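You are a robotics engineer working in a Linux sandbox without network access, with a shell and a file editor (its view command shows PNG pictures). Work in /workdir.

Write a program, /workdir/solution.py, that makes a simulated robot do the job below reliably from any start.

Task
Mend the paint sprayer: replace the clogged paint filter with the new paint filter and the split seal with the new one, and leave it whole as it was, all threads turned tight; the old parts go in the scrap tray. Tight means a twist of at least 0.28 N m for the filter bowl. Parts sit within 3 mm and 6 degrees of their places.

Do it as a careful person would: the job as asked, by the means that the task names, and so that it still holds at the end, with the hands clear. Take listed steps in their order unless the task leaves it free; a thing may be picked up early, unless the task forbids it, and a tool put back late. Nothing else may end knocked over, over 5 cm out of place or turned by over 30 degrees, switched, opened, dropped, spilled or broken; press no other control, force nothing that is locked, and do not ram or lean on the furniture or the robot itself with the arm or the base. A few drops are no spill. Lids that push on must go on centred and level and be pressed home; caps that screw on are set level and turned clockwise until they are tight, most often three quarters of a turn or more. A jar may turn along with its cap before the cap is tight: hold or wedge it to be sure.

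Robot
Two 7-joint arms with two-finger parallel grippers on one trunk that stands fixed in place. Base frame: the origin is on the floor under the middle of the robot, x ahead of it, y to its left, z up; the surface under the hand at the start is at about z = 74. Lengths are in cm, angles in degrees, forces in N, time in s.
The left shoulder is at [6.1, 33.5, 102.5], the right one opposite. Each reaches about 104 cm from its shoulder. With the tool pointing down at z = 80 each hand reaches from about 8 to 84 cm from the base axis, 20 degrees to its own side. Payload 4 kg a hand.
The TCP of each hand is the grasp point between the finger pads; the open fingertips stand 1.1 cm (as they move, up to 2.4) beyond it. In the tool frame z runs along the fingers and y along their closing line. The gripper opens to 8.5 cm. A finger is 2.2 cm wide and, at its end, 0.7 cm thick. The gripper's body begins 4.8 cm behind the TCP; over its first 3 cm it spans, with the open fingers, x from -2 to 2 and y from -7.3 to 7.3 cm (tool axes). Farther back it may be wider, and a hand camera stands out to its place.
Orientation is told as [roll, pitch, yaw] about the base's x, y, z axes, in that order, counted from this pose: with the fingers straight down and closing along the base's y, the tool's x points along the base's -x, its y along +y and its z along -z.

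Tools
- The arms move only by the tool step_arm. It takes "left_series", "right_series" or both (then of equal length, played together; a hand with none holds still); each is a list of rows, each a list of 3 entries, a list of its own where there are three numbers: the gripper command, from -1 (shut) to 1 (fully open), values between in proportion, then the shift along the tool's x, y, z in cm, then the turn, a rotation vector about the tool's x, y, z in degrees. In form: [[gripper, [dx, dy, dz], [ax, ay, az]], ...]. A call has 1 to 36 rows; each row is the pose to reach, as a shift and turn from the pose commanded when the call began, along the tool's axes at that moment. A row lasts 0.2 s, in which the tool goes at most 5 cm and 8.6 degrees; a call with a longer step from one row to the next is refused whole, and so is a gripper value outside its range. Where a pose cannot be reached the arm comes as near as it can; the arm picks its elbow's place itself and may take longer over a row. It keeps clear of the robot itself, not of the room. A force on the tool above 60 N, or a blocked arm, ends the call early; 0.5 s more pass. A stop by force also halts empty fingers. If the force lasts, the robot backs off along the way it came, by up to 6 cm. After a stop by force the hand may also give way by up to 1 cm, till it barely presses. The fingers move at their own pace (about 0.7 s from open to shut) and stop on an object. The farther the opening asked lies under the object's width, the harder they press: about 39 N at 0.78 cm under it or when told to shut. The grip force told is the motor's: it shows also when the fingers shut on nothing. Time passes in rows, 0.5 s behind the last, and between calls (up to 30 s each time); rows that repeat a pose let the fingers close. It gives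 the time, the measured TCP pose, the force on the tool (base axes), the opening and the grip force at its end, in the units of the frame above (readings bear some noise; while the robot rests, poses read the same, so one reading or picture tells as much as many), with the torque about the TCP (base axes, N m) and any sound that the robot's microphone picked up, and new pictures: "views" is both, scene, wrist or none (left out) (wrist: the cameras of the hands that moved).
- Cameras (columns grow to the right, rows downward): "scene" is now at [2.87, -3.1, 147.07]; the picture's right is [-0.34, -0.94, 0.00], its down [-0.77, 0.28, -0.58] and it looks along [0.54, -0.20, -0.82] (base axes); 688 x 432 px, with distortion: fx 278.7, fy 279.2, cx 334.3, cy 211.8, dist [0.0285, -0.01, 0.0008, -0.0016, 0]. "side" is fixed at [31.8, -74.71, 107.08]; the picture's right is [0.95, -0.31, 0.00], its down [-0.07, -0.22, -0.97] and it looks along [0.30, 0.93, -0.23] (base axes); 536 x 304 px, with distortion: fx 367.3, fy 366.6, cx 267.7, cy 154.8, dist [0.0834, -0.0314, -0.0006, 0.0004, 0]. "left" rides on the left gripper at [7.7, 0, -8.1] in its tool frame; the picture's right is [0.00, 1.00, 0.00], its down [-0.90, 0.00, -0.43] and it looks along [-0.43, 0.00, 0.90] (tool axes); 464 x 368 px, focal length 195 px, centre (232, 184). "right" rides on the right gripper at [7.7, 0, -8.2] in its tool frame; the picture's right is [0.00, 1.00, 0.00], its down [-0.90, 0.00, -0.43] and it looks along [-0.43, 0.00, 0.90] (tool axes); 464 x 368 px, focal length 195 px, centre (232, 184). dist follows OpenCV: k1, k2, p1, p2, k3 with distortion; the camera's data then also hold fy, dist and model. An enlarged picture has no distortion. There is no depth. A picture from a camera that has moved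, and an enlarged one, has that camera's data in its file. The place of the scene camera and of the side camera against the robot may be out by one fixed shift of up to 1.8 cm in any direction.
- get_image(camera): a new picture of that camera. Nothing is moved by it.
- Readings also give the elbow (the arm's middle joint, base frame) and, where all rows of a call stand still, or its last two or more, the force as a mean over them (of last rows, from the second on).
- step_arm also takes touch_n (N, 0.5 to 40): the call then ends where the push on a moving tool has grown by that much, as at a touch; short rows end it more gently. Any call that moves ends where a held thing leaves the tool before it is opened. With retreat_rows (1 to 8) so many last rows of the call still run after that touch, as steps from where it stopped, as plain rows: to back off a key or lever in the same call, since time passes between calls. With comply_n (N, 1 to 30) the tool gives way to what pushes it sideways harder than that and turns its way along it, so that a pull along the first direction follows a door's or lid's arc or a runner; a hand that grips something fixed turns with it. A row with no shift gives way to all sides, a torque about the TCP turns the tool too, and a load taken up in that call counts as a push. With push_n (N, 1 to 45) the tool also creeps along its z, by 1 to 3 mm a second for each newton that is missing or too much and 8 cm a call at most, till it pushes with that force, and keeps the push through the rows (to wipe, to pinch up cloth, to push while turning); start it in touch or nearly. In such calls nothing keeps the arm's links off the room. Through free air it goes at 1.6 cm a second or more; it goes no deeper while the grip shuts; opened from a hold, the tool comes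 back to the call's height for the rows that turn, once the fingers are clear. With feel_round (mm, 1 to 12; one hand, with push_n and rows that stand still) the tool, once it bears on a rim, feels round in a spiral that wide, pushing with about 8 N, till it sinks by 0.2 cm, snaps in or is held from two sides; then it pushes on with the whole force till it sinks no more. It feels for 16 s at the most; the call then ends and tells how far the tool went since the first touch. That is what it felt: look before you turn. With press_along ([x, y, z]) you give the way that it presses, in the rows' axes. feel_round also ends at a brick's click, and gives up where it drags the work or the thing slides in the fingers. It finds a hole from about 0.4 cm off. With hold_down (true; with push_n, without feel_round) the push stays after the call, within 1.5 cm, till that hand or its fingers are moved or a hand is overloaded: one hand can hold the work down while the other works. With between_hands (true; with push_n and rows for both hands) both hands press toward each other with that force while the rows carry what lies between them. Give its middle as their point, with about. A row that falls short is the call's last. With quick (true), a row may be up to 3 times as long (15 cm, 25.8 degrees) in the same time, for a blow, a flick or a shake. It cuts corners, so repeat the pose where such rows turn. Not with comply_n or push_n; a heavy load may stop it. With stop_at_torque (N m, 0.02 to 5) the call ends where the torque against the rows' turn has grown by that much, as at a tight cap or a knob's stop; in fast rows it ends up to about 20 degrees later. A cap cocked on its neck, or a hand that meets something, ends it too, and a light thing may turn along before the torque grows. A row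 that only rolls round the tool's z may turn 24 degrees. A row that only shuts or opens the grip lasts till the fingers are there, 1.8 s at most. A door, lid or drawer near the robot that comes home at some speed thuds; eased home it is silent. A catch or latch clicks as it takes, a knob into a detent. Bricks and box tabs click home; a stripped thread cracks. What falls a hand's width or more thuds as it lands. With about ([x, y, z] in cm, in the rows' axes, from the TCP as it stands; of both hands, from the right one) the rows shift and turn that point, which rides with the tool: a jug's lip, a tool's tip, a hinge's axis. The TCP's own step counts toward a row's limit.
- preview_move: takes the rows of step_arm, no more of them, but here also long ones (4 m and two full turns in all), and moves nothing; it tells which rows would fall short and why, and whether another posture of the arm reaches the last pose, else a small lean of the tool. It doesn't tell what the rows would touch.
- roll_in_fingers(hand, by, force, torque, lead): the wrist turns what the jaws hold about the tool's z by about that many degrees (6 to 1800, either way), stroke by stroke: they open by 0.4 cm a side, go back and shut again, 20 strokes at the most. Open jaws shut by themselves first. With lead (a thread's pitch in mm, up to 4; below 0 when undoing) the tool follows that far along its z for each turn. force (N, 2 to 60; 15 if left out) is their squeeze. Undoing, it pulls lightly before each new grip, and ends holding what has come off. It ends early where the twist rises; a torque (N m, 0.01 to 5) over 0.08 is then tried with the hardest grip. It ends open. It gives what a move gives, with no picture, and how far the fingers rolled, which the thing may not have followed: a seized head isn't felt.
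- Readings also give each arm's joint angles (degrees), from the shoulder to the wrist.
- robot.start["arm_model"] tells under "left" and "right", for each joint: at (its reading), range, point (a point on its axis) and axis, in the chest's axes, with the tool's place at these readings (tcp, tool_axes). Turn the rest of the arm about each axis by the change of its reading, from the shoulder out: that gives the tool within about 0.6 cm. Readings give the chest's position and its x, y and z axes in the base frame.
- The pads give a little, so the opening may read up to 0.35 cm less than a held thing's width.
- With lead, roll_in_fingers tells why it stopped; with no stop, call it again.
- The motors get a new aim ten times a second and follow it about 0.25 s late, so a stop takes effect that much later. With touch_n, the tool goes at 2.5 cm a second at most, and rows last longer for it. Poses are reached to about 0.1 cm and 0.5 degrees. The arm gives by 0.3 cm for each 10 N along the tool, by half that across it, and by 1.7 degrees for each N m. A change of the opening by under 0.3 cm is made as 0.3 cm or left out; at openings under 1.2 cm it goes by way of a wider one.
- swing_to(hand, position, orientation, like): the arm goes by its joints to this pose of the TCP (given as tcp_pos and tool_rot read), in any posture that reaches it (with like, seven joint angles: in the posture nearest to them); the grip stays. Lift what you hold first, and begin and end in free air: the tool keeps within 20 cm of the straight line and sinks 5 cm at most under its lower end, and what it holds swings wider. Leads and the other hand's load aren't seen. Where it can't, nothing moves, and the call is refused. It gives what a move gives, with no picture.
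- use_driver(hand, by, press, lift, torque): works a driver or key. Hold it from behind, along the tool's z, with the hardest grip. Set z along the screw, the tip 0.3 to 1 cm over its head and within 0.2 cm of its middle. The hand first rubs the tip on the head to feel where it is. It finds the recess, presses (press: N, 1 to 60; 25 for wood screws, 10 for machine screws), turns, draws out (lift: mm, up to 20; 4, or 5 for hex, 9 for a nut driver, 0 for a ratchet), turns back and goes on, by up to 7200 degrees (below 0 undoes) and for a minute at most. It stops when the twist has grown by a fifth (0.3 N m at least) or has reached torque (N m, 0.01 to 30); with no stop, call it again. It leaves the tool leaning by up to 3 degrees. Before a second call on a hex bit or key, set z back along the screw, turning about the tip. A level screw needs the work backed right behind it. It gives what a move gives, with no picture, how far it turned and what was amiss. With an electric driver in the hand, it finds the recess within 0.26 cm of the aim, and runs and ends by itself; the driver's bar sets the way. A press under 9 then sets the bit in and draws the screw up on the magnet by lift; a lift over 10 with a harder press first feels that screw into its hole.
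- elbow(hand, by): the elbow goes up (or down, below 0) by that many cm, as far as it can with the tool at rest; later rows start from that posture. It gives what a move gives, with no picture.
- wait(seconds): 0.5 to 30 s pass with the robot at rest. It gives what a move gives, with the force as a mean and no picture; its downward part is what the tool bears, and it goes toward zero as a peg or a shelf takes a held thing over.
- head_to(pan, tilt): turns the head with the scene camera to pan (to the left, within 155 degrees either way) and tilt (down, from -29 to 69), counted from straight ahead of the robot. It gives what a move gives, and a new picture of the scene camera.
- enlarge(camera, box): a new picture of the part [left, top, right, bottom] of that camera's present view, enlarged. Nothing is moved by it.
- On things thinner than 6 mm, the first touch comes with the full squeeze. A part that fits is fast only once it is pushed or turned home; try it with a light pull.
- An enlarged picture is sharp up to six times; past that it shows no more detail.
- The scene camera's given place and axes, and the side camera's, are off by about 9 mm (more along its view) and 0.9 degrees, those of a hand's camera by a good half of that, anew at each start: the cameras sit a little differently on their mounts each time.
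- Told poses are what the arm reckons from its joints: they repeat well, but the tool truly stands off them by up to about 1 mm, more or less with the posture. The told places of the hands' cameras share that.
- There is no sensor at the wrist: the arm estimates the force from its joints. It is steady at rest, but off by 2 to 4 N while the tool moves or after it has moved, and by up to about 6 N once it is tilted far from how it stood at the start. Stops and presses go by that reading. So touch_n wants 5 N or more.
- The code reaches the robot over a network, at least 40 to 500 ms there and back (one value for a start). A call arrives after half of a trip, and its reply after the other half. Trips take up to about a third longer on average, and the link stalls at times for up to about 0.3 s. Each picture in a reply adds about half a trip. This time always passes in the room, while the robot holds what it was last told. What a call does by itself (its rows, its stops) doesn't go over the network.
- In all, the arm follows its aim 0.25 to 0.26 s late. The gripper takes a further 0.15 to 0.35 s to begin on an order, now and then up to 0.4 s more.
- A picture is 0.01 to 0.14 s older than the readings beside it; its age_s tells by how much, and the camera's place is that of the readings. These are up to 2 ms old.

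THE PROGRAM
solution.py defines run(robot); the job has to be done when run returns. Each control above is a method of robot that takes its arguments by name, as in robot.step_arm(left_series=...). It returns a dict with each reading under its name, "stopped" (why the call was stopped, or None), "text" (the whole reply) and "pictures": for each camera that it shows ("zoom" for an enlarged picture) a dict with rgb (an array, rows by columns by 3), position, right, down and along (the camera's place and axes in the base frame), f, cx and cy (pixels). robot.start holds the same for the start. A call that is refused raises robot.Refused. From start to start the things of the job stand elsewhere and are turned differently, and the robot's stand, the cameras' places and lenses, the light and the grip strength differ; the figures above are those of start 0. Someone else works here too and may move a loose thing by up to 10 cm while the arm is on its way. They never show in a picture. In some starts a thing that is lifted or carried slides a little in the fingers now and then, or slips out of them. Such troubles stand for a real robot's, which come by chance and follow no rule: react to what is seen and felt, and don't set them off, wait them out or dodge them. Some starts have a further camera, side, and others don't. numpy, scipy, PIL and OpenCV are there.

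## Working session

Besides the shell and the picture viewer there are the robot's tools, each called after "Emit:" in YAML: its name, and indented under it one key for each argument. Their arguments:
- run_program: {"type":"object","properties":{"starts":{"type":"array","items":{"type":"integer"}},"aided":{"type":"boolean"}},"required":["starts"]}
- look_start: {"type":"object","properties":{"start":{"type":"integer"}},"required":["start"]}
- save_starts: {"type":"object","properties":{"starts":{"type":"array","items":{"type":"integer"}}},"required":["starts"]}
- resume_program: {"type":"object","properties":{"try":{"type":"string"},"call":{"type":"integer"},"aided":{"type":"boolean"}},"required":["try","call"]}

Start 0 reads:
time: 0.0
left_tcp_pos: [42.93, 16.36, 114.73]
left_tool_rot: [0.0, 0.1, -0.1]
left_contact_force: [0.0, 0.0, 0.0]
left_wrist_torque: [0.0, 0.0, 0.0]
left_opening: 8.51
left_grasp_force: 0.1
left_joint angles: [8.0, 14.0, -22.2, 72.9, 5.2, 94.2, 150.9]
left_elbow: [15.91, 32.18, 143.41]
right_tcp_pos: [40.58, -21.63, 115.57]
right_tool_rot: [0.1, 0.0, -0.2]
right_contact_force: [0.0, 0.0, 0.0]
right_wrist_torque: [0.0, 0.0, 0.0]
right_opening: 8.51
right_grasp_force: 0.0
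right_joint angles: [-21.8, 11.5, -50.5, 77.8, 8.9, 94.7, 152.4]
right_elbow: [13.1, -36.7, 143.79]
chest position: [0.02, 0.0, 102.47]
chest axes: [[1.0, -0.0004, 0.0], [0.0004, 1.0, 0.0], [0.0, 0.0, 1.0]]
head pan, tilt: [-20.1, 54.7]
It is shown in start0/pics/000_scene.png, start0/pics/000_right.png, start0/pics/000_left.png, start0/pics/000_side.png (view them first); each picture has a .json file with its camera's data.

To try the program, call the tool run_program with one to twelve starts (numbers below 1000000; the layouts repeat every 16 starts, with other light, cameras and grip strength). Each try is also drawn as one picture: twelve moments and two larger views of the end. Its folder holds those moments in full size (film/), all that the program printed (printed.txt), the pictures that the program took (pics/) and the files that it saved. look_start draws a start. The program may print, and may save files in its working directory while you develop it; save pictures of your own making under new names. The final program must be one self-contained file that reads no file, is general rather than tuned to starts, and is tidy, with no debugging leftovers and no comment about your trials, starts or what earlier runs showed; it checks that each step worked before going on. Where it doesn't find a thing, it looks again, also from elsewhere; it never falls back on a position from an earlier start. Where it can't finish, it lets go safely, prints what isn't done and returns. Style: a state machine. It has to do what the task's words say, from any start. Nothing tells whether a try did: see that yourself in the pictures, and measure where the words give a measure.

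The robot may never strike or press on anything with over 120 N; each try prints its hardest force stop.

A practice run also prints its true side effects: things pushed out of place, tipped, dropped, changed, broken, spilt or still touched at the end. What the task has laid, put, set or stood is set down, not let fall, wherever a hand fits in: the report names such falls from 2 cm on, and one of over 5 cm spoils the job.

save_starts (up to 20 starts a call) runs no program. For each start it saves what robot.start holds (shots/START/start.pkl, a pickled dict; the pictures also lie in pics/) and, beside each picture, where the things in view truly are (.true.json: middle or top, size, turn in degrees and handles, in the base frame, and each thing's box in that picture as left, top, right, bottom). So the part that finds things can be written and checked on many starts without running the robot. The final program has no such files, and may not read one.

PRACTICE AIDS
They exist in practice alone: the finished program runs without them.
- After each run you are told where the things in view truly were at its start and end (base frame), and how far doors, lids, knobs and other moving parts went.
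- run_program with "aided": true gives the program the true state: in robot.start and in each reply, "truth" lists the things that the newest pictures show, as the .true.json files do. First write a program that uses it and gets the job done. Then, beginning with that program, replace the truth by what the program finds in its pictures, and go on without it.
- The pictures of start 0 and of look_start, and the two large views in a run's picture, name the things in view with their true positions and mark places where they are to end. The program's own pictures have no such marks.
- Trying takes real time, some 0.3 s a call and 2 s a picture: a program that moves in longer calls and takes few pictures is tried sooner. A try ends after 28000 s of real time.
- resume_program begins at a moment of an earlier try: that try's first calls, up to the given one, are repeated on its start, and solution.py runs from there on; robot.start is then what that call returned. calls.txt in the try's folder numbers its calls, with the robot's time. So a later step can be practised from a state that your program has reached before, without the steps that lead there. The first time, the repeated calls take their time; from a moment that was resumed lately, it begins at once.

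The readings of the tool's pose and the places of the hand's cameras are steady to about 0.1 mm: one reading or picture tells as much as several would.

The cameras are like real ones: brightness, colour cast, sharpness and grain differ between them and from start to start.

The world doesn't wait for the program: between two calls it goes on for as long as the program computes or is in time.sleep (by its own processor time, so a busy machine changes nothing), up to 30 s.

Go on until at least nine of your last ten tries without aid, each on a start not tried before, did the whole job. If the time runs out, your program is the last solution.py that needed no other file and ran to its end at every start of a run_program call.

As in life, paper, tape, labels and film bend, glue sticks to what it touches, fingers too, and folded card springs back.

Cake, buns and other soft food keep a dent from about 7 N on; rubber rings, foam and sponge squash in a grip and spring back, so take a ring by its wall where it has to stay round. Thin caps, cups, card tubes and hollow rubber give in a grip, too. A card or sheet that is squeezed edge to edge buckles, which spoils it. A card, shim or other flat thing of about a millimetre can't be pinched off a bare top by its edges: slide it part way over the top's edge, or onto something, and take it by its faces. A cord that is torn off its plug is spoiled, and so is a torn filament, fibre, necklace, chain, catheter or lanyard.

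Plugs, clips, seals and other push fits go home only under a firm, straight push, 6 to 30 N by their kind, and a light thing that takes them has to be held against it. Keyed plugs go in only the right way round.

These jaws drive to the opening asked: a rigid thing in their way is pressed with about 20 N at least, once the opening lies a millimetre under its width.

```bash
cd /workdir; ls -laR . | head -50; cat start0/pics/*.json; nproc; free -g; python3 -c "import cv2, scipy, numpy, sys; print(cv2.__version__, scipy.__version__, numpy.__version__, sys.version)"; pip list 2>/dev/null
```

```text
.:
total 16
drwxr-xr-x  4 agent agent 4096 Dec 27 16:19 .
drwxr-xr-x 22 root  root  4096 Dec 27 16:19 ..
drwxr-xr-x  2 agent agent 4096 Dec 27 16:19 pics
drwxr-xr-x  3 agent agent 4096 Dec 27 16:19 start0

./pics:
total 8
drwxr-xr-x 2 agent agent 4096 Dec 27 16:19 .
drwxr-xr-x 4 agent agent 4096 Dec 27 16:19 ..

./start0:
total 12
drwxr-xr-x 3 agent agent 4096 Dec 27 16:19 .
drwxr-xr-x 4 agent agent 4096 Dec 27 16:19 ..
drwxr-xr-x 2 agent agent 4096 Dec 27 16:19 pics

./start0/pics:
total 1192
drwxr-xr-x 2 agent agent   4096 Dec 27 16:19 .
drwxr-xr-x 3 agent agent   4096 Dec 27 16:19 ..
-rw-r--r-- 1 agent agent    193 Jan  1  1970 000_left.json
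-rw-r--r-- 1 agent agent 268934 Jan  1  1970 000_left.png
-rw-r--r-- 1 agent agent    190 Jan  1  1970 000_right.json
-rw-r--r-- 1 agent agent 261742 Jan  1  1970 000_right.png
-rw-r--r-- 1 agent agent    269 Jan  1  1970 000_scene.json
-rw-r--r-- 1 agent agent 388421 Jan  1  1970 000_scene.png
-rw-r--r-- 1 agent agent    275 Jan  1  1970 000_side.json
-rw-r--r-- 1 agent agent 274058 Jan  1  1970 000_side.png
{"position": [35.28, 16.37, 122.91], "right": [0.0015, 1.0, 0.0012], "down": [0.9027, -0.0019, 0.4304], "along": [0.4304, 0.0003, -0.9027], "f": 195.2, "cx": 232.0, "cy": 184.0, "age_s": 0.093}{"position": [32.87, -21.51, 123.7], "right": [0.0033, 1.0, 0.0016], "down": [0.9017, -0.0037, 0.4323], "along": [0.4323, 0.0, -0.9017], "f": 195.2, "cx": 232.0, "cy": 184.0, "age_s": 0.089}{"position": [2.87, -3.1, 147.07], "right": [-0.3444, -0.9388, 0.0], "down": [-0.7661, 0.281, -0.578], "along": [0.5426, -0.1991, -0.816], "f": 278.7, "cx": 334.3, "cy": 211.8, "fy": 279.2, "dist": [0.0285, -0.01, 0.0008, -0.0016, 0], "model": "radial", "age_s": 0.112}{"position": [31.8, -74.71, 107.08], "right": [0.9516, -0.3072, 0.0], "down": [-0.0711, -0.2203, -0.9728], "along": [0.2989, 0.9258, -0.2315], "f": 367.3, "cx": 267.7, "cy": 154.8, "fy": 366.6, "dist": [0.0834, -0.0314, -0.0006, 0.0004, 0], "model": "radial", "age_s": 0.102}2
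               total        used        free      shared  buff/cache   available
Mem:               3           0           3           0           0           3
Swap:              0           0           0
4.12.0 1.16.1 2.3.5 3.13.15 (main, Aug  5 2026, 12:25:43) [GCC 15.3.0]
```

View /workdir/start0/pics/000_scene.png

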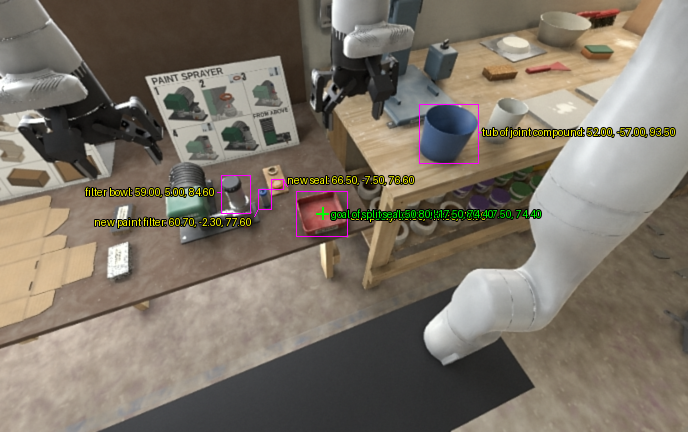

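View /workdir/start0/pics/000_right.png

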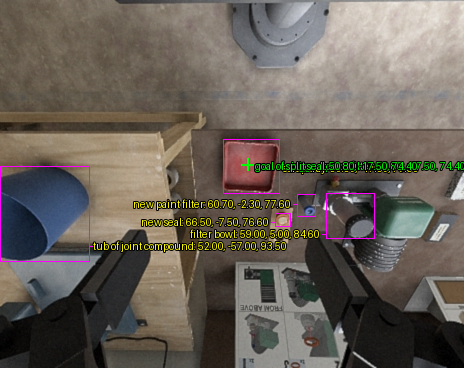

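View /workdir/start0/pics/000_left.png

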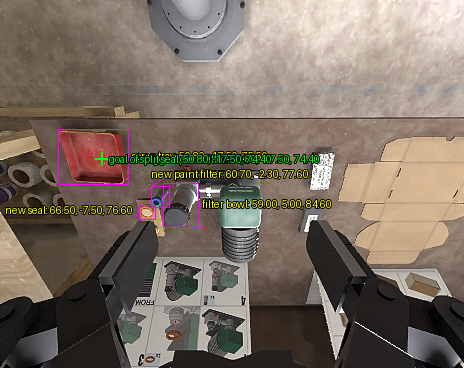

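View /workdir/start0/pics/000_side.png

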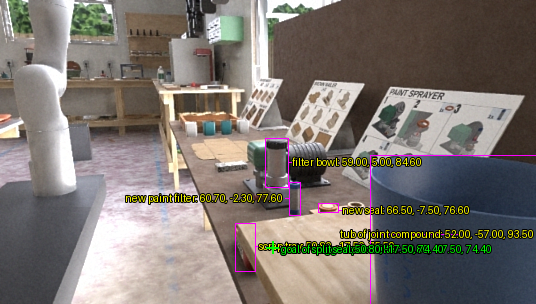

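Emit:
save_starts:
  starts: [0,1,2,3,4,5,6,7,8,9,10,11,12,13,14,15]

```text
shots/0: start.pkl, pics/000_scene.true.json, pics/000_right.true.json, pics/000_left.true.json, pics/000_side.true.json
shots/1: start.pkl, pics/000_scene.true.json, pics/000_right.true.json, pics/000_left.true.json, pics/000_side.true.json
shots/2: start.pkl, pics/000_scene.true.json, pics/000_right.true.json, pics/000_left.true.json, pics/000_side.true.json
shots/3: start.pkl, pics/000_scene.true.json, pics/000_right.true.json, pics/000_left.true.json, pics/000_side.true.json
shots/4: start.pkl, pics/000_scene.true.json, pics/000_right.true.json, pics/000_left.true.json, pics/000_side.true.json
shots/5: start.pkl, pics/000_scene.true.json, pics/000_right.true.json, pics/000_left.true.json, pics/000_side.true.json
shots/6: start.pkl, pics/000_scene.true.json, pics/000_right.true.json, pics/000_left.true.json, pics/000_side.true.json
shots/7: start.pkl, pics/000_scene.true.json, pics/000_right.true.json, pics/000_left.true.json, pics/000_side.true.json
shots/8: start.pkl, pics/000_scene.true.json, pics/000_right.true.json, pics/000_left.true.json, pics/000_side.true.json
shots/9: start.pkl, pics/000_scene.true.json, pics/000_right.true.json, pics/000_left.true.json, pics/000_side.true.json
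shots/10: start.pkl, pics/000_scene.true.json, pics/000_right.true.json, pics/000_left.true.json, pics/000_side.true.json
shots/11: start.pkl, pics/000_scene.true.json, pics/000_right.true.json, pics/000_left.true.json, pics/000_side.true.json
shots/12: start.pkl, pics/000_scene.true.json, pics/000_right.true.json, pics/000_left.true.json, pics/000_side.true.json
shots/13: start.pkl, pics/000_scene.true.json, pics/000_right.true.json, pics/000_left.true.json, pics/000_side.true.json
shots/14: start.pkl, pics/000_scene.true.json, pics/000_right.true.json, pics/000_left.true.json, pics/000_side.true.json
shots/15: start.pkl, pics/000_scene.true.json, pics/000_right.true.json, pics/000_left.true.json, pics/000_side.true.json
```

```bash
cd /workdir; ls shots/0 shots/0/pics; cat shots/0/pics/000_scene.true.json; echo; python3 -c "
import pickle
s=pickle.load(open('shots/0/start.pkl','rb'))
for k,v in s.items():
    if k=='pictures':
        for c,p in v.items(): print(c,{a:(b.shape if a=='rgb' else b) for a,b in p.items()})
    else: print(k,repr(v))
"
```

```text
shots/0:
pics
start.pkl

shots/0/pics:
000_left.json
000_left.png
000_left.true.json
000_right.json
000_right.png
000_right.true.json
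000_scene.json
000_scene.png
000_scene.true.json
000_side.json
000_side.png
000_side.true.json
{"time_s": 0.0, "things": [{"name": "new seal", "centre": [66.5, -7.5, 76.6], "size": [4.1, 4.1, 0.5], "yaw": 180.0, "tilt": 0, "foot_top_z": [76.4, 76.9], "box": [271, 179, 283, 189]}, {"name": "new paint filter", "centre": [60.7, -2.3, 77.6], "size": [2.4, 2.4, 7.2], "yaw": 95.0, "tilt": 0, "foot_top_z": [74.0, 81.2], "box": [258, 189, 271, 209]}, {"name": "filter bowl", "centre": [59.0, 5.0, 84.6], "size": [5.4, 5.4, 10.8], "yaw": -90.0, "tilt": 0, "foot_top_z": [79.2, 90.0], "box": [221, 175, 250, 213]}, {"name": "scrap tray", "top": [50.8, -17.5, 74.4], "size": [12.2, 12.2], "yaw": -93.0}, {"name": "scrap tray", "centre": [50.8, -17.5, 75.5], "size": [13.0, 13.0, 3.0], "yaw": -93.0, "tilt": 0, "foot_top_z": [74.0, 77.0], "box": [296, 191, 347, 236]}, {"name": "tub of joint compound", "centre": [52.0, -57.0, 93.5], "size": [14.0, 13.3, 11.0], "yaw": -76.0, "tilt": 0, "foot_top_z": [88.0, 99.0], "box": [419, 104, 478, 163]}]}
stopped None
text 'time: 0.0\nleft_tcp_pos: [42.93, 16.36, 114.73]\nleft_tool_rot: [0.0, 0.1, -0.1]\nleft_contact_force: [0.0, 0.0, 0.0]\nleft_wrist_torque: [0.0, 0.0, 0.0]\nleft_opening: 8.51\nleft_grasp_force: 0.1\nleft_joint angles: [8.0, 14.0, -22.2, 72.9, 5.2, 94.2, 150.9]\nleft_elbow: [15.91, 32.18, 143.41]\nright_tcp_pos: [40.58, -21.63, 115.57]\nright_tool_rot: [0.1, 0.0, -0.2]\nright_contact_force: [0.0, 0.0, 0.0]\nright_wrist_torque: [0.0, 0.0, 0.0]\nright_opening: 8.51\nright_grasp_force: 0.0\nright_joint angles: [-21.8, 11.5, -50.5, 77.8, 8.9, 94.7, 152.4]\nright_elbow: [13.1, -36.7, 143.79]\nchest position: [0.02, 0.0, 102.47]\nchest axes: [[1.0, -0.0004, 0.0], [0.0004, 1.0, 0.0], [0.0, 0.0, 1.0]]\nhead pan, tilt: [-20.1, 54.7]'
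time 0.0
left_tcp_pos [42.93, 16.36, 114.73]
left_tool_rot [0.0, 0.1, -0.1]
left_contact_force [0.0, 0.0, 0.0]
left_wrist_torque [0.0, 0.0, 0.0]
left_opening 8.51
left_grasp_force 0.1
left_joint angles [8.0, 14.0, -22.2, 72.9, 5.2, 94.2, 150.9]
left_elbow [15.91, 32.18, 143.41]
right_tcp_pos [40.58, -21.63, 115.57]
right_tool_rot [0.1, 0.0, -0.2]
right_contact_force [0.0, 0.0, 0.0]
right_wrist_torque [0.0, 0.0, 0.0]
right_opening 8.51
right_grasp_force 0.0
right_joint angles [-21.8, 11.5, -50.5, 77.8, 8.9, 94.7, 152.4]
right_elbow [13.1, -36.7, 143.79]
chest position [0.02, 0.0, 102.47]
chest axes [[1.0, -0.0004, 0.0], [0.0004, 1.0, 0.0], [0.0, 0.0, 1.0]]
head pan, tilt [-20.1, 54.7]
scene {'position': array([  2.87,  -3.1 , 147.07]), 'right': array([-0.3444, -0.9388,  0.    ]), 'down': array([-0.7661,  0.281 , -0.578 ]), 'along': array([ 0.5426, -0.1991, -0.816 ]), 'f': 278.7, 'cx': 334.3, 'cy': 211.8, 'fy': 279.2, 'dist': array([ 0.0285, -0.01  ,  0.0008, -0.0016,  0.    ]), 'model': 'radial', 'age_s': 0.112, 'rgb': (432, 688, 3)}
right {'position': array([ 32.87, -21.51, 123.7 ]), 'right': array([0.0033, 1.    , 0.0016]), 'down': array([ 0.9017, -0.0037,  0.4323]), 'along': array([ 0.4323,  0.    , -0.9017]), 'f': 195.2, 'cx': 232.0, 'cy': 184.0, 'age_s': 0.089, 'rgb': (368, 464, 3)}
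left {'position': array([ 35.28,  16.37, 122.91]), 'right': array([0.0015, 1.    , 0.0012]), 'down': array([ 0.9027, -0.0019,  0.4304]), 'along': array([ 4.304e-01,  3.000e-04, -9.027e-01]), 'f': 195.2, 'cx': 232.0, 'cy': 184.0, 'age_s': 0.093, 'rgb': (368, 464, 3)}
side {'position': array([ 31.8 , -74.71, 107.08]), 'right': array([ 0.9516, -0.3072,  0.    ]), 'down': array([-0.0711, -0.2203, -0.9728]), 'along': array([ 0.2989,  0.9258, -0.2315]), 'f': 367.3, 'cx': 267.7, 'cy': 154.8, 'fy': 366.6, 'dist': array([ 0.0834, -0.0314, -0.0006,  0.0004,  0.    ]), 'model': 'radial', 'age_s': 0.102, 'rgb': (304, 536, 3)}
arm_model {'left': {'at': [7.97, 13.97, -22.15, 72.89, 5.23, 94.21, 150.9], 'range': [[-175.0, 175.0], [-126.0, 126.0], [-175.0, 175.0], [2.0, 145.0], [-175.0, 175.0], [-117.0, 117.0], [-175.0, 175.0]], 'point': [[6.0, 33.0, -12.84], [6.07, 33.53, 0.0], [11.19, 33.46, 20.42], [15.91, 32.2, 40.89], [33.75, 21.52, 42.44], [42.97, 16.36, 43.21], [42.94, 16.36, 26.46]], 'axis': [[0.0, 0.0, -1.0], [0.1387, 0.9903, 0.0], [0.2391, -0.0335, 0.9704], [0.4908, 0.8665, -0.091], [0.8711, -0.4859, 0.0718], [0.4871, 0.8733, -0.0001], [-0.0015, 0.0007, -1.0]], 'slides': [False, False, False, False, False, False, False], 'tcp': [42.92, 16.37, 12.26], 'tool_axes': [[-1.0, 0.0009, 0.0015], [0.0009, 1.0, 0.0007], [-0.0015, 0.0007, -1.0]]}, 'right': {'at': [-21.77, 11.54, -50.53, 77.8, 8.88, 94.67, 152.41], 'range': [[-175.0, 175.0], [-126.0, 126.0], [-175.0, 175.0], [2.0, 145.0], [-175.0, 175.0], [-117.0, 117.0], [-175.0, 175.0]], 'point': [[6.0, -33.0, -12.84], [5.8, -33.5, 0.0], [9.47, -35.65, 20.61], [13.08, -36.66, 41.32], [31.22, -26.53, 43.15], [40.58, -21.65, 44.02], [40.59, -21.62, 27.28]], 'axis': [[0.0, 0.0, 1.0], [0.3709, 0.9287, 0.0], [-0.1857, 0.0742, -0.9798], [-0.4666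, 0.8709, 0.1544], [-0.8845, -0.4592, -0.0827], [-0.4608, 0.8875, 0.0006], [-0.0008, -0.0011, 1.0]], 'slides': [False, False, False, False, False, False, False], 'tcp': [40.6, -21.6, 13.07], 'tool_axes': [[-1.0, 0.0026, -0.0008], [0.0025, 1.0, 0.0011], [0.0008, 0.0011, -1.0]]}}
```

```bash
cd /workdir; python3 -c "
import pickle,json,glob
for i in range(16):
    s=pickle.load(open(f'shots/{i}/start.pkl','rb'))
    print(i, s['left_tcp_pos'], s['right_tcp_pos'], s['left_tool_rot'],s['head pan, tilt'], list(s['pictures']), s['pictures']['scene']['rgb'].shape, s['pictures']['left']['rgb'].shape, s['pictures']['left']['f'],s['chest position'])
    seen={}
    for f in glob.glob(f'shots/{i}/pics/*.true.json'):
        for t in json.load(open(f))['things']:
            if 'centre' in t: seen[t['name']]=t
    for n,t in sorted(seen.items()): print('    ',n,t['centre'],t['size'],t['yaw'],t['foot_top_z'])
"
python3 -c "
from PIL import Image
import glob
for part in range(4):
    W=Image.new('RGB',(1500,1000))
    for j in range(4):
        im=Image.open(f'/workdir/shots/{part*4+j}/pics/000_scene.png')
        W.paste(im,((j%2)*750,(j//2)*500))
    W.save(f'/tmp/m{part}.png')
"
```

```text
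0 [42.93, 16.36, 114.73] [40.58, -21.63, 115.57] [0.0, 0.1, -0.1] [-20.1, 54.7] ['scene', 'right', 'left', 'side'] (432, 688, 3) (368, 464, 3) 195.2 [0.02, 0.0, 102.47]
     filter bowl [59.0, 5.0, 84.6] [5.4, 5.4, 10.8] -90.0 [79.2, 90.0]
     new paint filter [60.7, -2.3, 77.6] [2.4, 2.4, 7.2] 95.0 [74.0, 81.2]
     new seal [66.5, -7.5, 76.6] [4.1, 4.1, 0.5] 180.0 [76.4, 76.9]
     scrap tray [50.8, -17.5, 75.5] [13.0, 13.0, 3.0] -93.0 [74.0, 77.0]
     tub of joint compound [52.0, -57.0, 93.5] [14.0, 13.3, 11.0] -76.0 [88.0, 99.0]
1 [40.82, 21.08, 109.45] [42.59, -17.34, 112.43] [0.0, 0.0, 0.0] [-4.1, 53.2] ['scene', 'right', 'left', 'side'] (432, 688, 3) (368, 464, 3) 195.2 [0.02, -0.01, 102.46]
     countertop sample [55.0, 39.5, 74.9] [10.0, 5.0, 1.9] 3.0 [74.0, 75.9]
     filter bowl [59.0, 5.0, 84.6] [5.4, 5.4, 10.8] -90.0 [79.2, 90.0]
     new paint filter [65.7, 1.5, 77.6] [2.4, 2.4, 7.2] -12.0 [74.0, 81.2]
     new seal [66.5, -7.5, 76.6] [4.1, 4.1, 0.5] 180.0 [76.4, 76.9]
     scrap tray [51.6, -6.8, 75.5] [13.0, 13.0, 3.0] -175.0 [74.0, 77.0]
2 [41.5, 19.68, 110.48] [36.34, -9.78, 117.14] [0.0, 0.1, -0.1] [6.2, 47.7] ['scene', 'right', 'left', 'side'] (432, 688, 3) (368, 464, 3) 195.2 [-0.02, 0.0, 102.47]
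     filter bowl [59.0, 10.0, 84.6] [5.4, 5.4, 10.8] -90.0 [79.2, 90.0]
     new paint filter [75.7, -11.0, 77.6] [2.4, 2.4, 7.2] -57.0 [74.0, 81.2]
     new seal [66.5, -2.5, 76.6] [4.1, 4.1, 0.5] 180.0 [76.4, 76.9]
3 [43.76, 14.1, 112.9] [40.9, -21.01, 110.44] [0.0, 0.0, -0.1] [-14.1, 56.7] ['scene', 'right', 'left', 'side'] (432, 688, 3) (368, 464, 3) 195.2 [0.01, -0.01, 102.48]
     countertop sample [55.0, 34.5, 74.9] [10.0, 5.0, 1.9] 3.0 [74.0, 75.9]
     filter bowl [59.0, 0.0, 84.6] [5.4, 5.4, 10.8] -90.0 [79.2, 90.0]
     new paint filter [75.6, -0.6, 77.6] [2.4, 2.4, 7.2] 28.0 [74.0, 81.2]
     new seal [66.5, -12.5, 76.6] [4.1, 4.1, 0.5] 180.0 [76.4, 76.9]
     scrap tray [61.3, -25.3, 75.5] [13.0, 13.0, 3.0] -122.0 [74.0, 77.0]
4 [35.79, 11.62, 116.73] [40.44, -21.9, 110.64] [0.0, 0.0, 0.0] [-0.7, 51.9] ['scene', 'right', 'left', 'side'] (432, 688, 3) (368, 464, 3) 195.2 [-0.02, 0.01, 102.47]
     filter bowl [59.0, 5.0, 84.6] [5.4, 5.4, 10.8] -90.0 [79.2, 90.0]
     new paint filter [72.0, 1.2, 75.2] [2.4, 2.4, 7.2] 1.0 [73.8, 76.5]
     new seal [66.5, -7.5, 76.6] [4.1, 4.1, 0.5] 180.0 [76.4, 76.9]
     scrap tray [52.1, -17.2, 75.5] [13.0, 13.0, 3.0] -82.0 [74.0, 77.0]
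     tub of joint compound [52.0, -57.0, 93.5] [14.0, 13.3, 11.0] -76.0 [88.0, 99.0]
5 [43.84, 14.04, 109.88] [39.68, -23.26, 113.4] [-0.1, -0.1, -0.1] [-11.8, 54.2] ['scene', 'right', 'left', 'side'] (432, 688, 3) (368, 464, 3) 195.2 [0.01, -0.01, 102.49]
     countertop sample [55.0, 34.5, 74.9] [10.0, 5.0, 1.9] 3.0 [74.0, 75.9]
     filter bowl [59.0, 0.0, 84.6] [5.4, 5.4, 10.8] -90.0 [79.2, 90.0]
     new paint filter [51.5, 1.6, 77.6] [2.4, 2.4, 7.2] -99.0 [74.0, 81.2]
     new seal [66.5, -12.5, 76.6] [4.1, 4.1, 0.5] -180.0 [76.4, 76.9]
     scrap tray [53.2, -11.6, 75.5] [13.0, 13.0, 3.0] -98.0 [74.0, 77.0]
6 [33.77, 16.52, 118.23] [42.03, -18.57, 110.82] [0.0, 0.0, -0.1] [-12.7, 53.1] ['scene', 'right', 'left', 'side'] (432, 688, 3) (368, 464, 3) 195.2 [0.01, -0.01, 102.48]
     filter bowl [59.0, 5.0, 84.6] [5.4, 5.4, 10.8] -90.0 [79.2, 90.0]
     new paint filter [80.3, -13.0, 77.6] [2.4, 2.4, 7.2] -85.0 [74.0, 81.2]
     new seal [66.5, -7.5, 76.6] [4.1, 4.1, 0.5] 180.0 [76.4, 76.9]
     scrap tray [52.3, -10.0, 75.5] [13.0, 13.0, 3.0] -84.0 [74.0, 77.0]
     tub of joint compound [52.0, -57.0, 93.5] [14.0, 13.3, 11.0] -76.0 [88.0, 99.0]
7 [44.81, 38.65, 111.16] [37.6, -0.17, 108.06] [0.0, 0.0, -0.1] [29.8, 54.9] ['scene', 'right', 'left', 'side'] (432, 688, 3) (368, 464, 3) 195.2 [-0.0, 0.01, 102.48]
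     countertop sample [55.0, 59.5, 74.9] [10.0, 5.0, 1.9] 3.0 [74.0, 75.9]
     filter bowl [59.0, 25.0, 84.6] [5.4, 5.4, 10.8] -90.0 [79.2, 90.0]
     new paint filter [56.6, 32.3, 78.4] [2.4, 2.4, 7.2] -32.0 [74.8, 82.0]
     new seal [66.5, 12.5, 76.6] [4.1, 4.1, 0.5] 180.0 [76.4, 76.9]
     scrap tray [53.7, 9.0, 75.5] [13.0, 13.0, 3.0] -122.0 [74.0, 77.0]
     tub of joint compound [52.0, -37.0, 93.5] [14.0, 13.3, 11.0] -76.0 [88.0, 99.0]
8 [44.04, 13.36, 112.32] [41.09, -20.69, 115.66] [0.1, 0.0, -0.2] [-1.2, 51.2] ['scene', 'right', 'left', 'side'] (432, 688, 3) (368, 464, 3) 195.2 [-0.02, -0.01, 102.48]
     filter bowl [59.0, 5.0, 84.6] [5.4, 5.4, 10.8] -90.0 [79.2, 90.0]
     new paint filter [75.9, -10.2, 78.8] [2.4, 2.4, 7.2] -151.0 [75.2, 82.4]
     new seal [66.5, -7.5, 76.6] [4.1, 4.1, 0.5] 180.0 [76.4, 76.9]
     scrap tray [53.9, -11.3, 75.5] [13.0, 13.0, 3.0] -109.0 [74.0, 77.0]
     tub of joint compound [52.0, -57.0, 93.5] [14.0, 13.3, 11.0] -76.0 [88.0, 99.0]
9 [36.24, 10.01, 118.4] [42.18, -18.29, 111.77] [0.0, 0.0, 0.0] [3.4, 54.3] ['scene', 'right', 'left', 'side'] (432, 688, 3) (368, 464, 3) 195.2 [-0.01, -0.0, 102.49]
     filter bowl [59.0, 5.0, 84.6] [5.4, 5.4, 10.8] -90.0 [79.2, 90.0]
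     new paint filter [77.9, -10.7, 77.6] [2.4, 2.4, 7.2] 134.0 [74.0, 81.2]
     new seal [66.5, -7.5, 76.6] [4.1, 4.1, 0.5] 180.0 [76.4, 76.9]
     scrap tray [50.5, -16.2, 75.5] [13.0, 13.0, 3.0] -90.0 [74.0, 77.0]
     tub of joint compound [52.0, -57.0, 93.5] [14.0, 13.3, 11.0] -76.0 [88.0, 99.0]
10 [43.74, 14.21, 113.78] [40.83, -21.15, 111.81] [0.0, 0.0, 0.0] [-6.0, 51.1] ['scene', 'right', 'left', 'side'] (432, 688, 3) (368, 464, 3) 195.2 [0.01, 0.01, 102.49]
     filter bowl [59.0, 5.0, 84.6] [5.4, 5.4, 10.8] -90.0 [79.2, 90.0]
     new paint filter [75.4, 2.0, 77.6] [2.4, 2.4, 7.2] 89.0 [74.0, 81.2]
     new seal [66.5, -7.5, 76.6] [4.1, 4.1, 0.5] 180.0 [76.4, 76.9]
     scrap tray [51.6, -17.0, 75.5] [13.0, 13.0, 3.0] -93.0 [74.0, 77.0]
     tub of joint compound [52.0, -57.0, 93.5] [14.0, 13.3, 11.0] -76.0 [88.0, 99.0]
11 [39.06, 24.27, 115.03] [44.76, -10.52, 107.9] [0.0, 0.0, 0.0] [-3.4, 52.5] ['scene', 'right', 'left', 'side'] (432, 688, 3) (368, 464, 3) 195.2 [-0.0, -0.01, 102.48]
     filter bowl [59.0, 10.0, 84.6] [5.4, 5.4, 10.8] -90.0 [79.2, 90.0]
     new paint filter [70.9, 2.5, 77.6] [2.4, 2.4, 7.2] -135.0 [74.0, 81.2]
     new seal [66.5, -2.5, 76.6] [4.1, 4.1, 0.5] 180.0 [76.4, 76.9]
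     scrap tray [54.3, -2.3, 75.5] [13.0, 13.0, 3.0] -112.0 [74.0, 77.0]
     tub of joint compound [52.0, -52.0, 93.5] [14.0, 13.3, 11.0] -76.0 [88.0, 99.0]
12 [43.79, 14.09, 111.6] [41.09, -20.72, 111.98] [0.0, 0.0, 0.0] [-10.9, 52.5] ['scene', 'right', 'left', 'side'] (432, 688, 3) (368, 464, 3) 195.2 [0.0, 0.01, 102.48]
     countertop sample [55.0, 34.5, 74.9] [10.0, 5.0, 1.9] 3.0 [74.0, 75.9]
     filter bowl [59.0, 0.0, 84.6] [5.4, 5.4, 10.8] -90.0 [79.2, 90.0]
     new paint filter [66.0, 4.1, 77.6] [2.4, 2.4, 7.2] -125.0 [74.0, 81.2]
     new seal [66.5, -12.5, 76.6] [4.1, 4.1, 0.5] 180.0 [76.4, 76.9]
     scrap tray [52.1, -20.4, 75.5] [13.0, 13.0, 3.0] -78.0 [74.0, 77.0]
13 [34.28, 15.52, 117.95] [35.07, -13.59, 117.74] [0.0, 0.0, 0.0] [2.2, 49.8] ['scene', 'right', 'left', 'side'] (432, 688, 3) (368, 464, 3) 195.2 [0.01, 0.0, 102.49]
     filter bowl [64.0, 10.0, 84.6] [5.4, 5.4, 10.8] -90.0 [79.2, 90.0]
     new paint filter [71.7, -11.1, 77.6] [2.4, 2.4, 7.2] 119.0 [74.0, 81.2]
     new seal [71.5, -2.5, 76.6] [4.1, 4.1, 0.5] 180.0 [76.4, 76.9]
14 [44.1, 12.79, 113.02] [41.49, -19.95, 114.84] [0.0, 0.1, -0.1] [1.0, 51.6] ['scene', 'right', 'left', 'side'] (432, 688, 3) (368, 464, 3) 195.2 [-0.0, 0.0, 102.48]
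     filter bowl [59.0, 5.0, 84.6] [5.4, 5.4, 10.8] -90.0 [79.2, 90.0]
     new paint filter [67.7, -15.0, 77.6] [2.4, 2.4, 7.2] -88.0 [74.0, 81.2]
     new seal [66.5, -7.5, 76.6] [4.1, 4.1, 0.5] 180.0 [76.4, 76.9]
     scrap tray [54.4, -8.5, 75.5] [13.0, 13.0, 3.0] -105.0 [74.0, 77.0]
     tub of joint compound [52.0, -57.0, 93.5] [14.0, 13.3, 11.0] -76.0 [88.0, 99.0]
15 [43.64, 14.49, 109.07] [34.33, -15.4, 117.29] [0.0, 0.1, -0.1] [-3.1, 50.8] ['scene', 'right', 'left', 'side'] (432, 688, 3) (368, 464, 3) 195.2 [0.02, -0.01, 102.49]
     countertop sample [55.0, 39.5, 74.9] [10.0, 5.0, 1.9] 3.0 [74.0, 75.9]
     filter bowl [59.0, 5.0, 84.6] [5.4, 5.4, 10.8] -90.0 [79.2, 90.0]
     new paint filter [72.9, -15.9, 77.6] [2.4, 2.4, 7.2] 67.0 [74.0, 81.2]
     new seal [66.5, -7.5, 76.6] [4.1, 4.1, 0.5] 180.0 [76.4, 76.9]
```

View /tmp/m0.png

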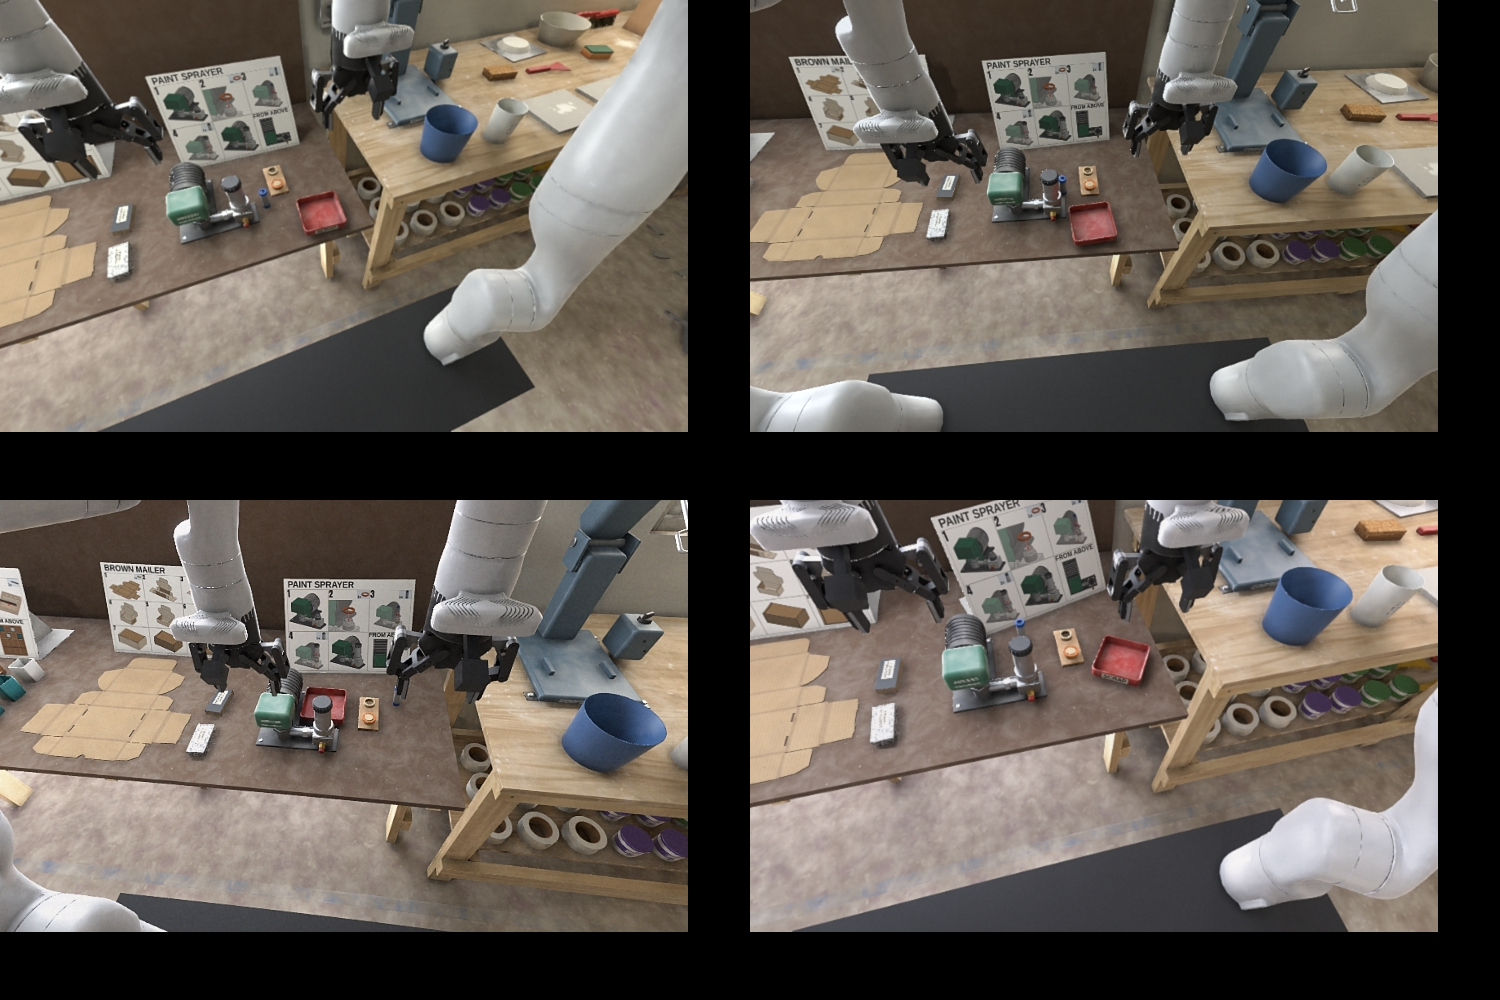

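```bash
cd /workdir; cat > /workdir/dev_util.py <<'E'
import numpy as np, cv2, pickle, json
def proj(p, X):
    X=np.atleast_2d(np.array(X,float))-np.array(p['position'])
    x=X@np.array(p['right']); y=X@np.array(p['down']); z=X@np.array(p['along'])
    x=x/z;y=y/z
    if p.get('dist') is not None:
        k1,k2,p1,p2,k3=p['dist']; r2=x*x+y*y
        s=1+k1*r2+k2*r2*r2+k3*r2**3
        x,y=x*s+2*p1*x*y+p2*(r2+2*x*x), y*s+p1*(r2+2*y*y)+2*p2*x*y
    return np.c_[p['f']*x+p['cx'], p.get('fy',p['f'])*y+p['cy']]
E
python3 -c "
from PIL import Image, ImageDraw
import pickle,json
from dev_util import *
W=Image.new('RGB',(1800,1500))
for i in range(16):
    s=pickle.load(open(f'shots/{i}/start.pkl','rb'))
    t=[t for t in json.load(open(f'shots/{i}/pics/000_scene.true.json'))['things'] if t['name']=='filter bowl'][0]
    p=s['pictures']['scene']
    u,v=proj(p,[t['centre'][0]+3,t['centre'][1]-5,76])[0]
    im=Image.fromarray(p['rgb']).crop((int(u-90),int(v-75),int(u+90),int(v+75))).resize((450,375),Image.LANCZOS)
    ImageDraw.Draw(im).text((5,5),str(i),fill='yellow')
    W.paste(im,((i%4)*450,(i//4)*375))
W.save('/tmp/m.png')
"
```

```text
(no output)
```

View /tmp/m.png

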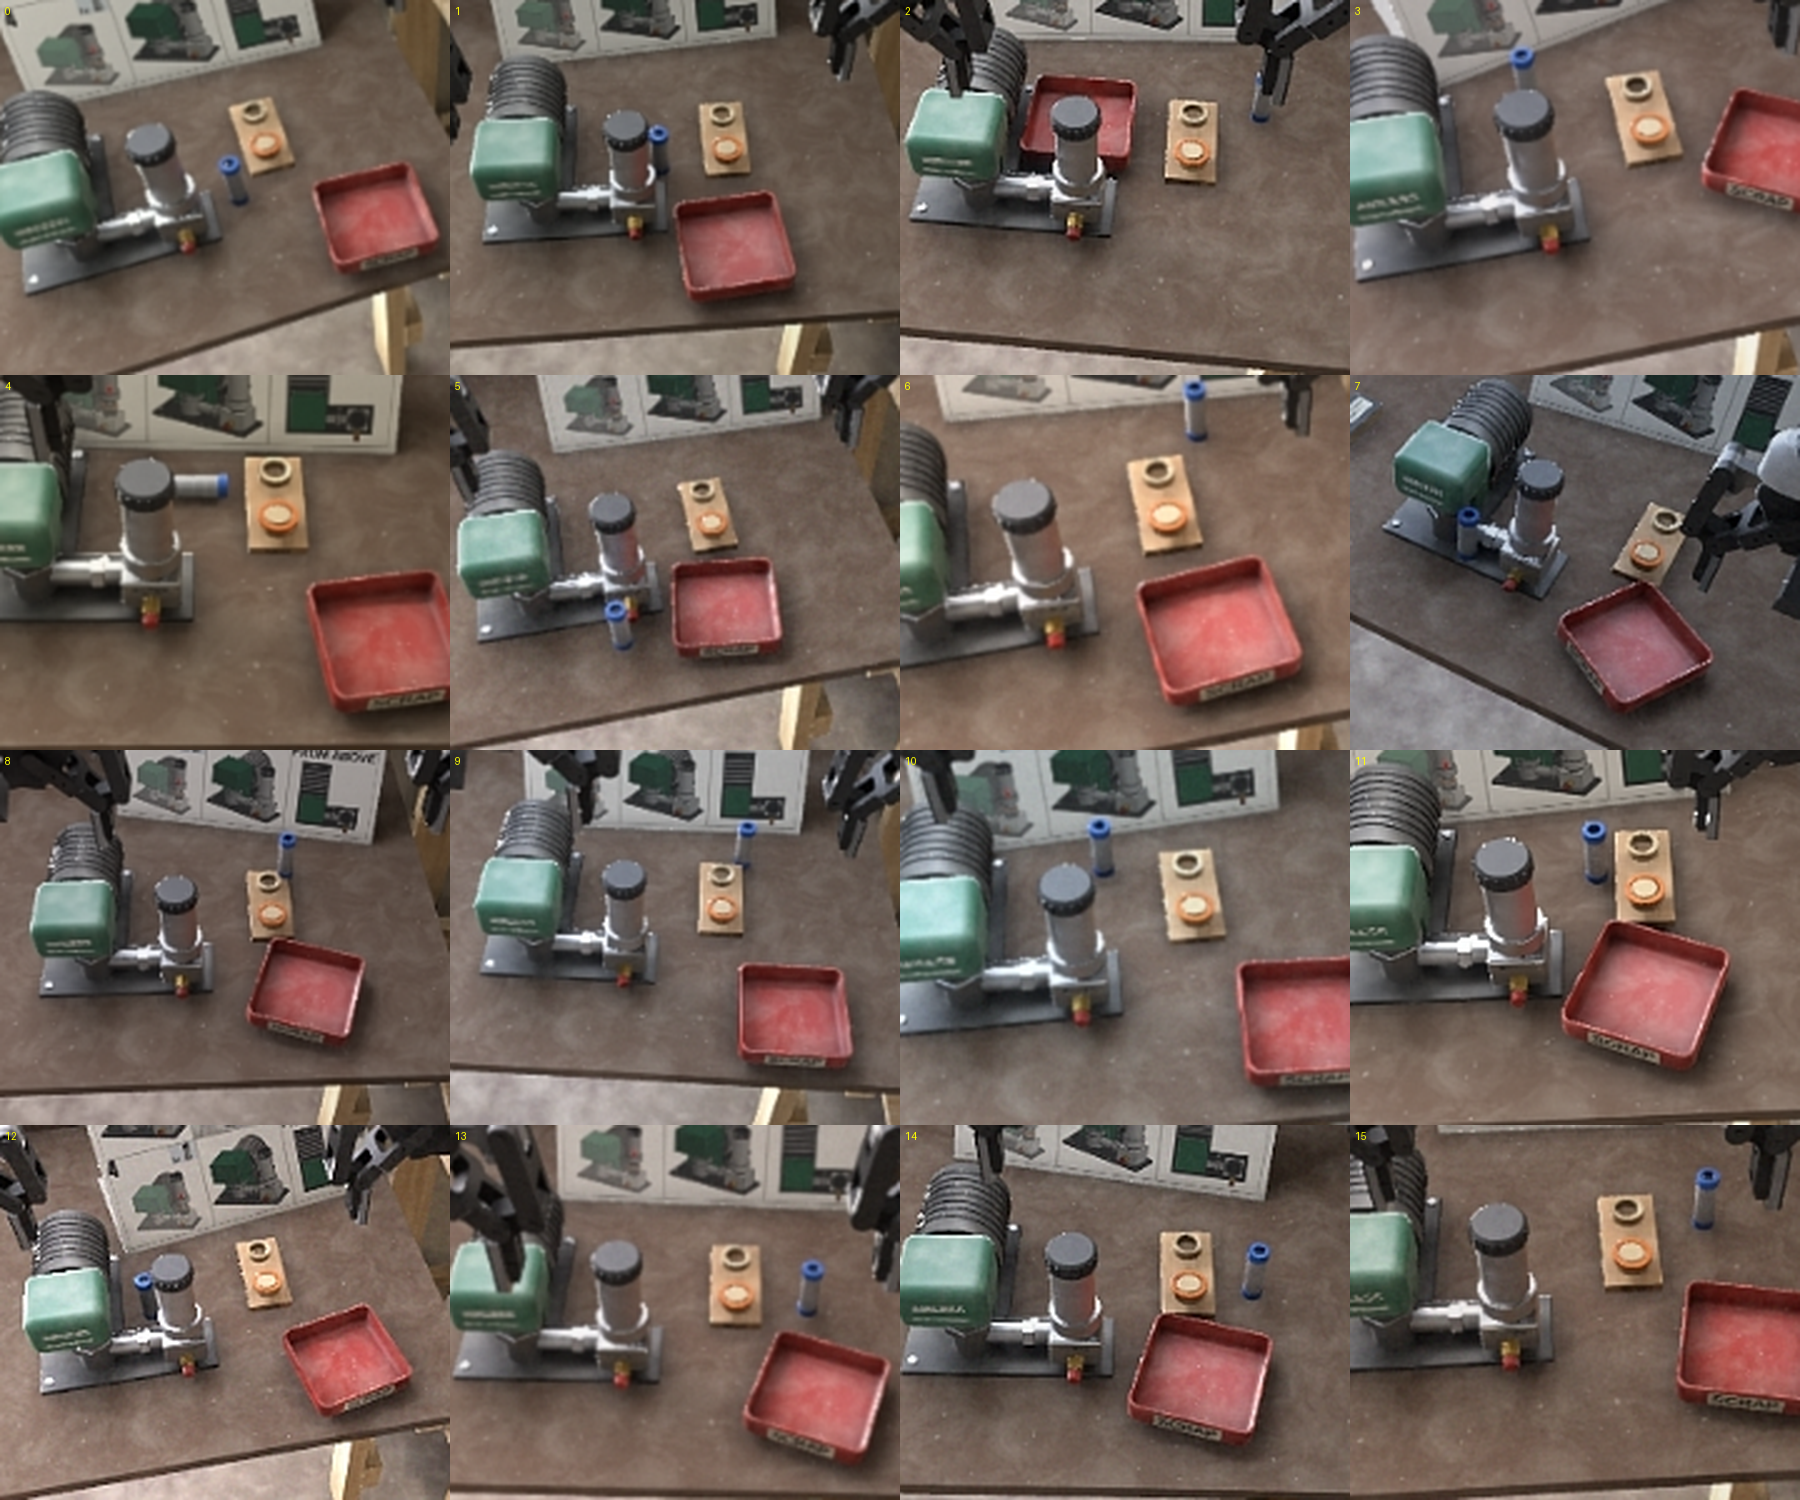

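```bash
cd /workdir; cat > base.py <<'E'
import numpy as np, cv2
from scipy.spatial.transform import Rotation as Rot
R0=np.diag([-1.,1,-1])
def rot_of(rpy): return Rot.from_euler('xyz',rpy,degrees=True).as_matrix()@R0
def proj(p, X):
    X=np.atleast_2d(np.array(X,float))-np.array(p['position'])
    x=X@np.array(p['right']); y=X@np.array(p['down']); z=X@np.array(p['along'])
    x=x/z;y=y/z
    if p.get('dist') is not None:
        k1,k2,p1,p2,k3=p['dist']; r2=x*x+y*y
        s=1+k1*r2+k2*r2*r2+k3*r2**3
        x,y=x*s+2*p1*x*y+p2*(r2+2*x*x), y*s+p1*(r2+2*y*y)+2*p2*x*y
    return np.c_[p['f']*x+p['cx'], p.get('fy',p['f'])*y+p['cy']]
class Arm:
    def __init__(s,robot,side):
        s.r=robot; s.side=side; s.last=robot.start; s.g=1.0
        s.p=np.array(robot.start[side+'_tcp_pos'],float); s.R=rot_of(robot.start[side+'_tool_rot'])
        s.g=min(1,robot.start[side+'_opening']/4.25-1)
    def sync(s,o):
        s.last=o; s.p=np.array(o[s.side+'_tcp_pos'],float); s.R=rot_of(o[s.side+'_tool_rot'])
    def go(s,p=None,rpy=None,g=None,step=4.0,hold=1,R=None,show=True,**kw):
        p=s.p if p is None else np.array(p,float)
        if R is None: R=s.R if rpy is None else rot_of(rpy)
        if g is not None: s.g=g
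        while True:
            d=s.R.T@(p-s.p); w=Rot.from_matrix(s.R.T@R).as_rotvec(degrees=True)
            n=max(1,int(np.ceil(max(np.linalg.norm(d)/step,np.linalg.norm(w)/8))))
            m=min(n,36-hold)
            rows=[[s.g,(d*i/n).tolist(),(w*i/n).tolist()] for i in range(1,m+1)]
            rows+=[rows[-1]]*hold
            o=s.r.step_arm(**{s.side+'_series':rows},**kw); s.last=o
            if o['stopped']: s.sync(o); break
            s.p=s.p+s.R@(d*m/n); s.R=s.R@Rot.from_rotvec(w*m/n,degrees=True).as_matrix()
            if m==n: break
        if show: s.show(o)
        return o
    def show(s,o):
        k=s.side
        print(o['time'],k,o[k+'_tcp_pos'],o[k+'_tool_rot'],'F',o[k+'_contact_force'],'T',o[k+'_wrist_torque'],'open',o[k+'_opening'],o[k+'_grasp_force'],'q',o[k+'_joint angles'],'stop',o['stopped'], [l for l in o['text'].split('\n') if not l.startswith(('left_','right_','chest','head','time'))])
def zoom(robot,cam,pic,X,half,name):
    u,v=proj(pic,X)[0]
    H,W=pic['rgb'].shape[:2]
    box=[int(max(0,u-half)),int(max(0,v-half)),int(min(W,u+half)),int(min(H,v+half))]
    o=robot.enlarge(camera=cam,box=box); z=o['pictures']['zoom']
    cv2.imwrite(name+'.png',z['rgb'][...,::-1]); print(name,box,z['rgb'].shape,z['f'],z['cx'],z['cy'])
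    return z
E
cat > exp.py <<'E'
def run(robot):
    s=robot.start
    print(s.get('truth'))
    L=Arm(robot,'left'); R=Arm(robot,'right')
    sc=s['pictures']['scene']
    o=robot.enlarge(camera='scene',box=[140,50,305,170]); print(o['text']); z=o['pictures']['zoom']; print({k:v for k,v in z.items() if k!='rgb'},z['rgb'].shape)
    cv2.imwrite('card.png',z['rgb'][...,::-1])
    zoom(robot,'side',s['pictures']['side'],[62,0,80],50,'side')
    L.go([35,35,115],[0,0,0])
    o=R.go([62,0,100],[0,-35,0],views='wrist')
    o=robot.enlarge(camera='right',box=[60,0,400,260]); cv2.imwrite('card2.png',o['pictures']['zoom']['rgb'][...,::-1])
    o=R.go([68,-7.5,88],[0,0,0],views='wrist')
    zoom(robot,'right',o['pictures']['right'],[68,-7.5,76.6],70,'block')
    o=R.go([59,-7.5,90],[0,0,90],views='wrist')
    zoom(robot,'right',o['pictures']['right'],[59,2,80],120,'bowl')
    print(o['text'])
E
cat base.py exp.py > solution.py
```

```text
(no output)
```

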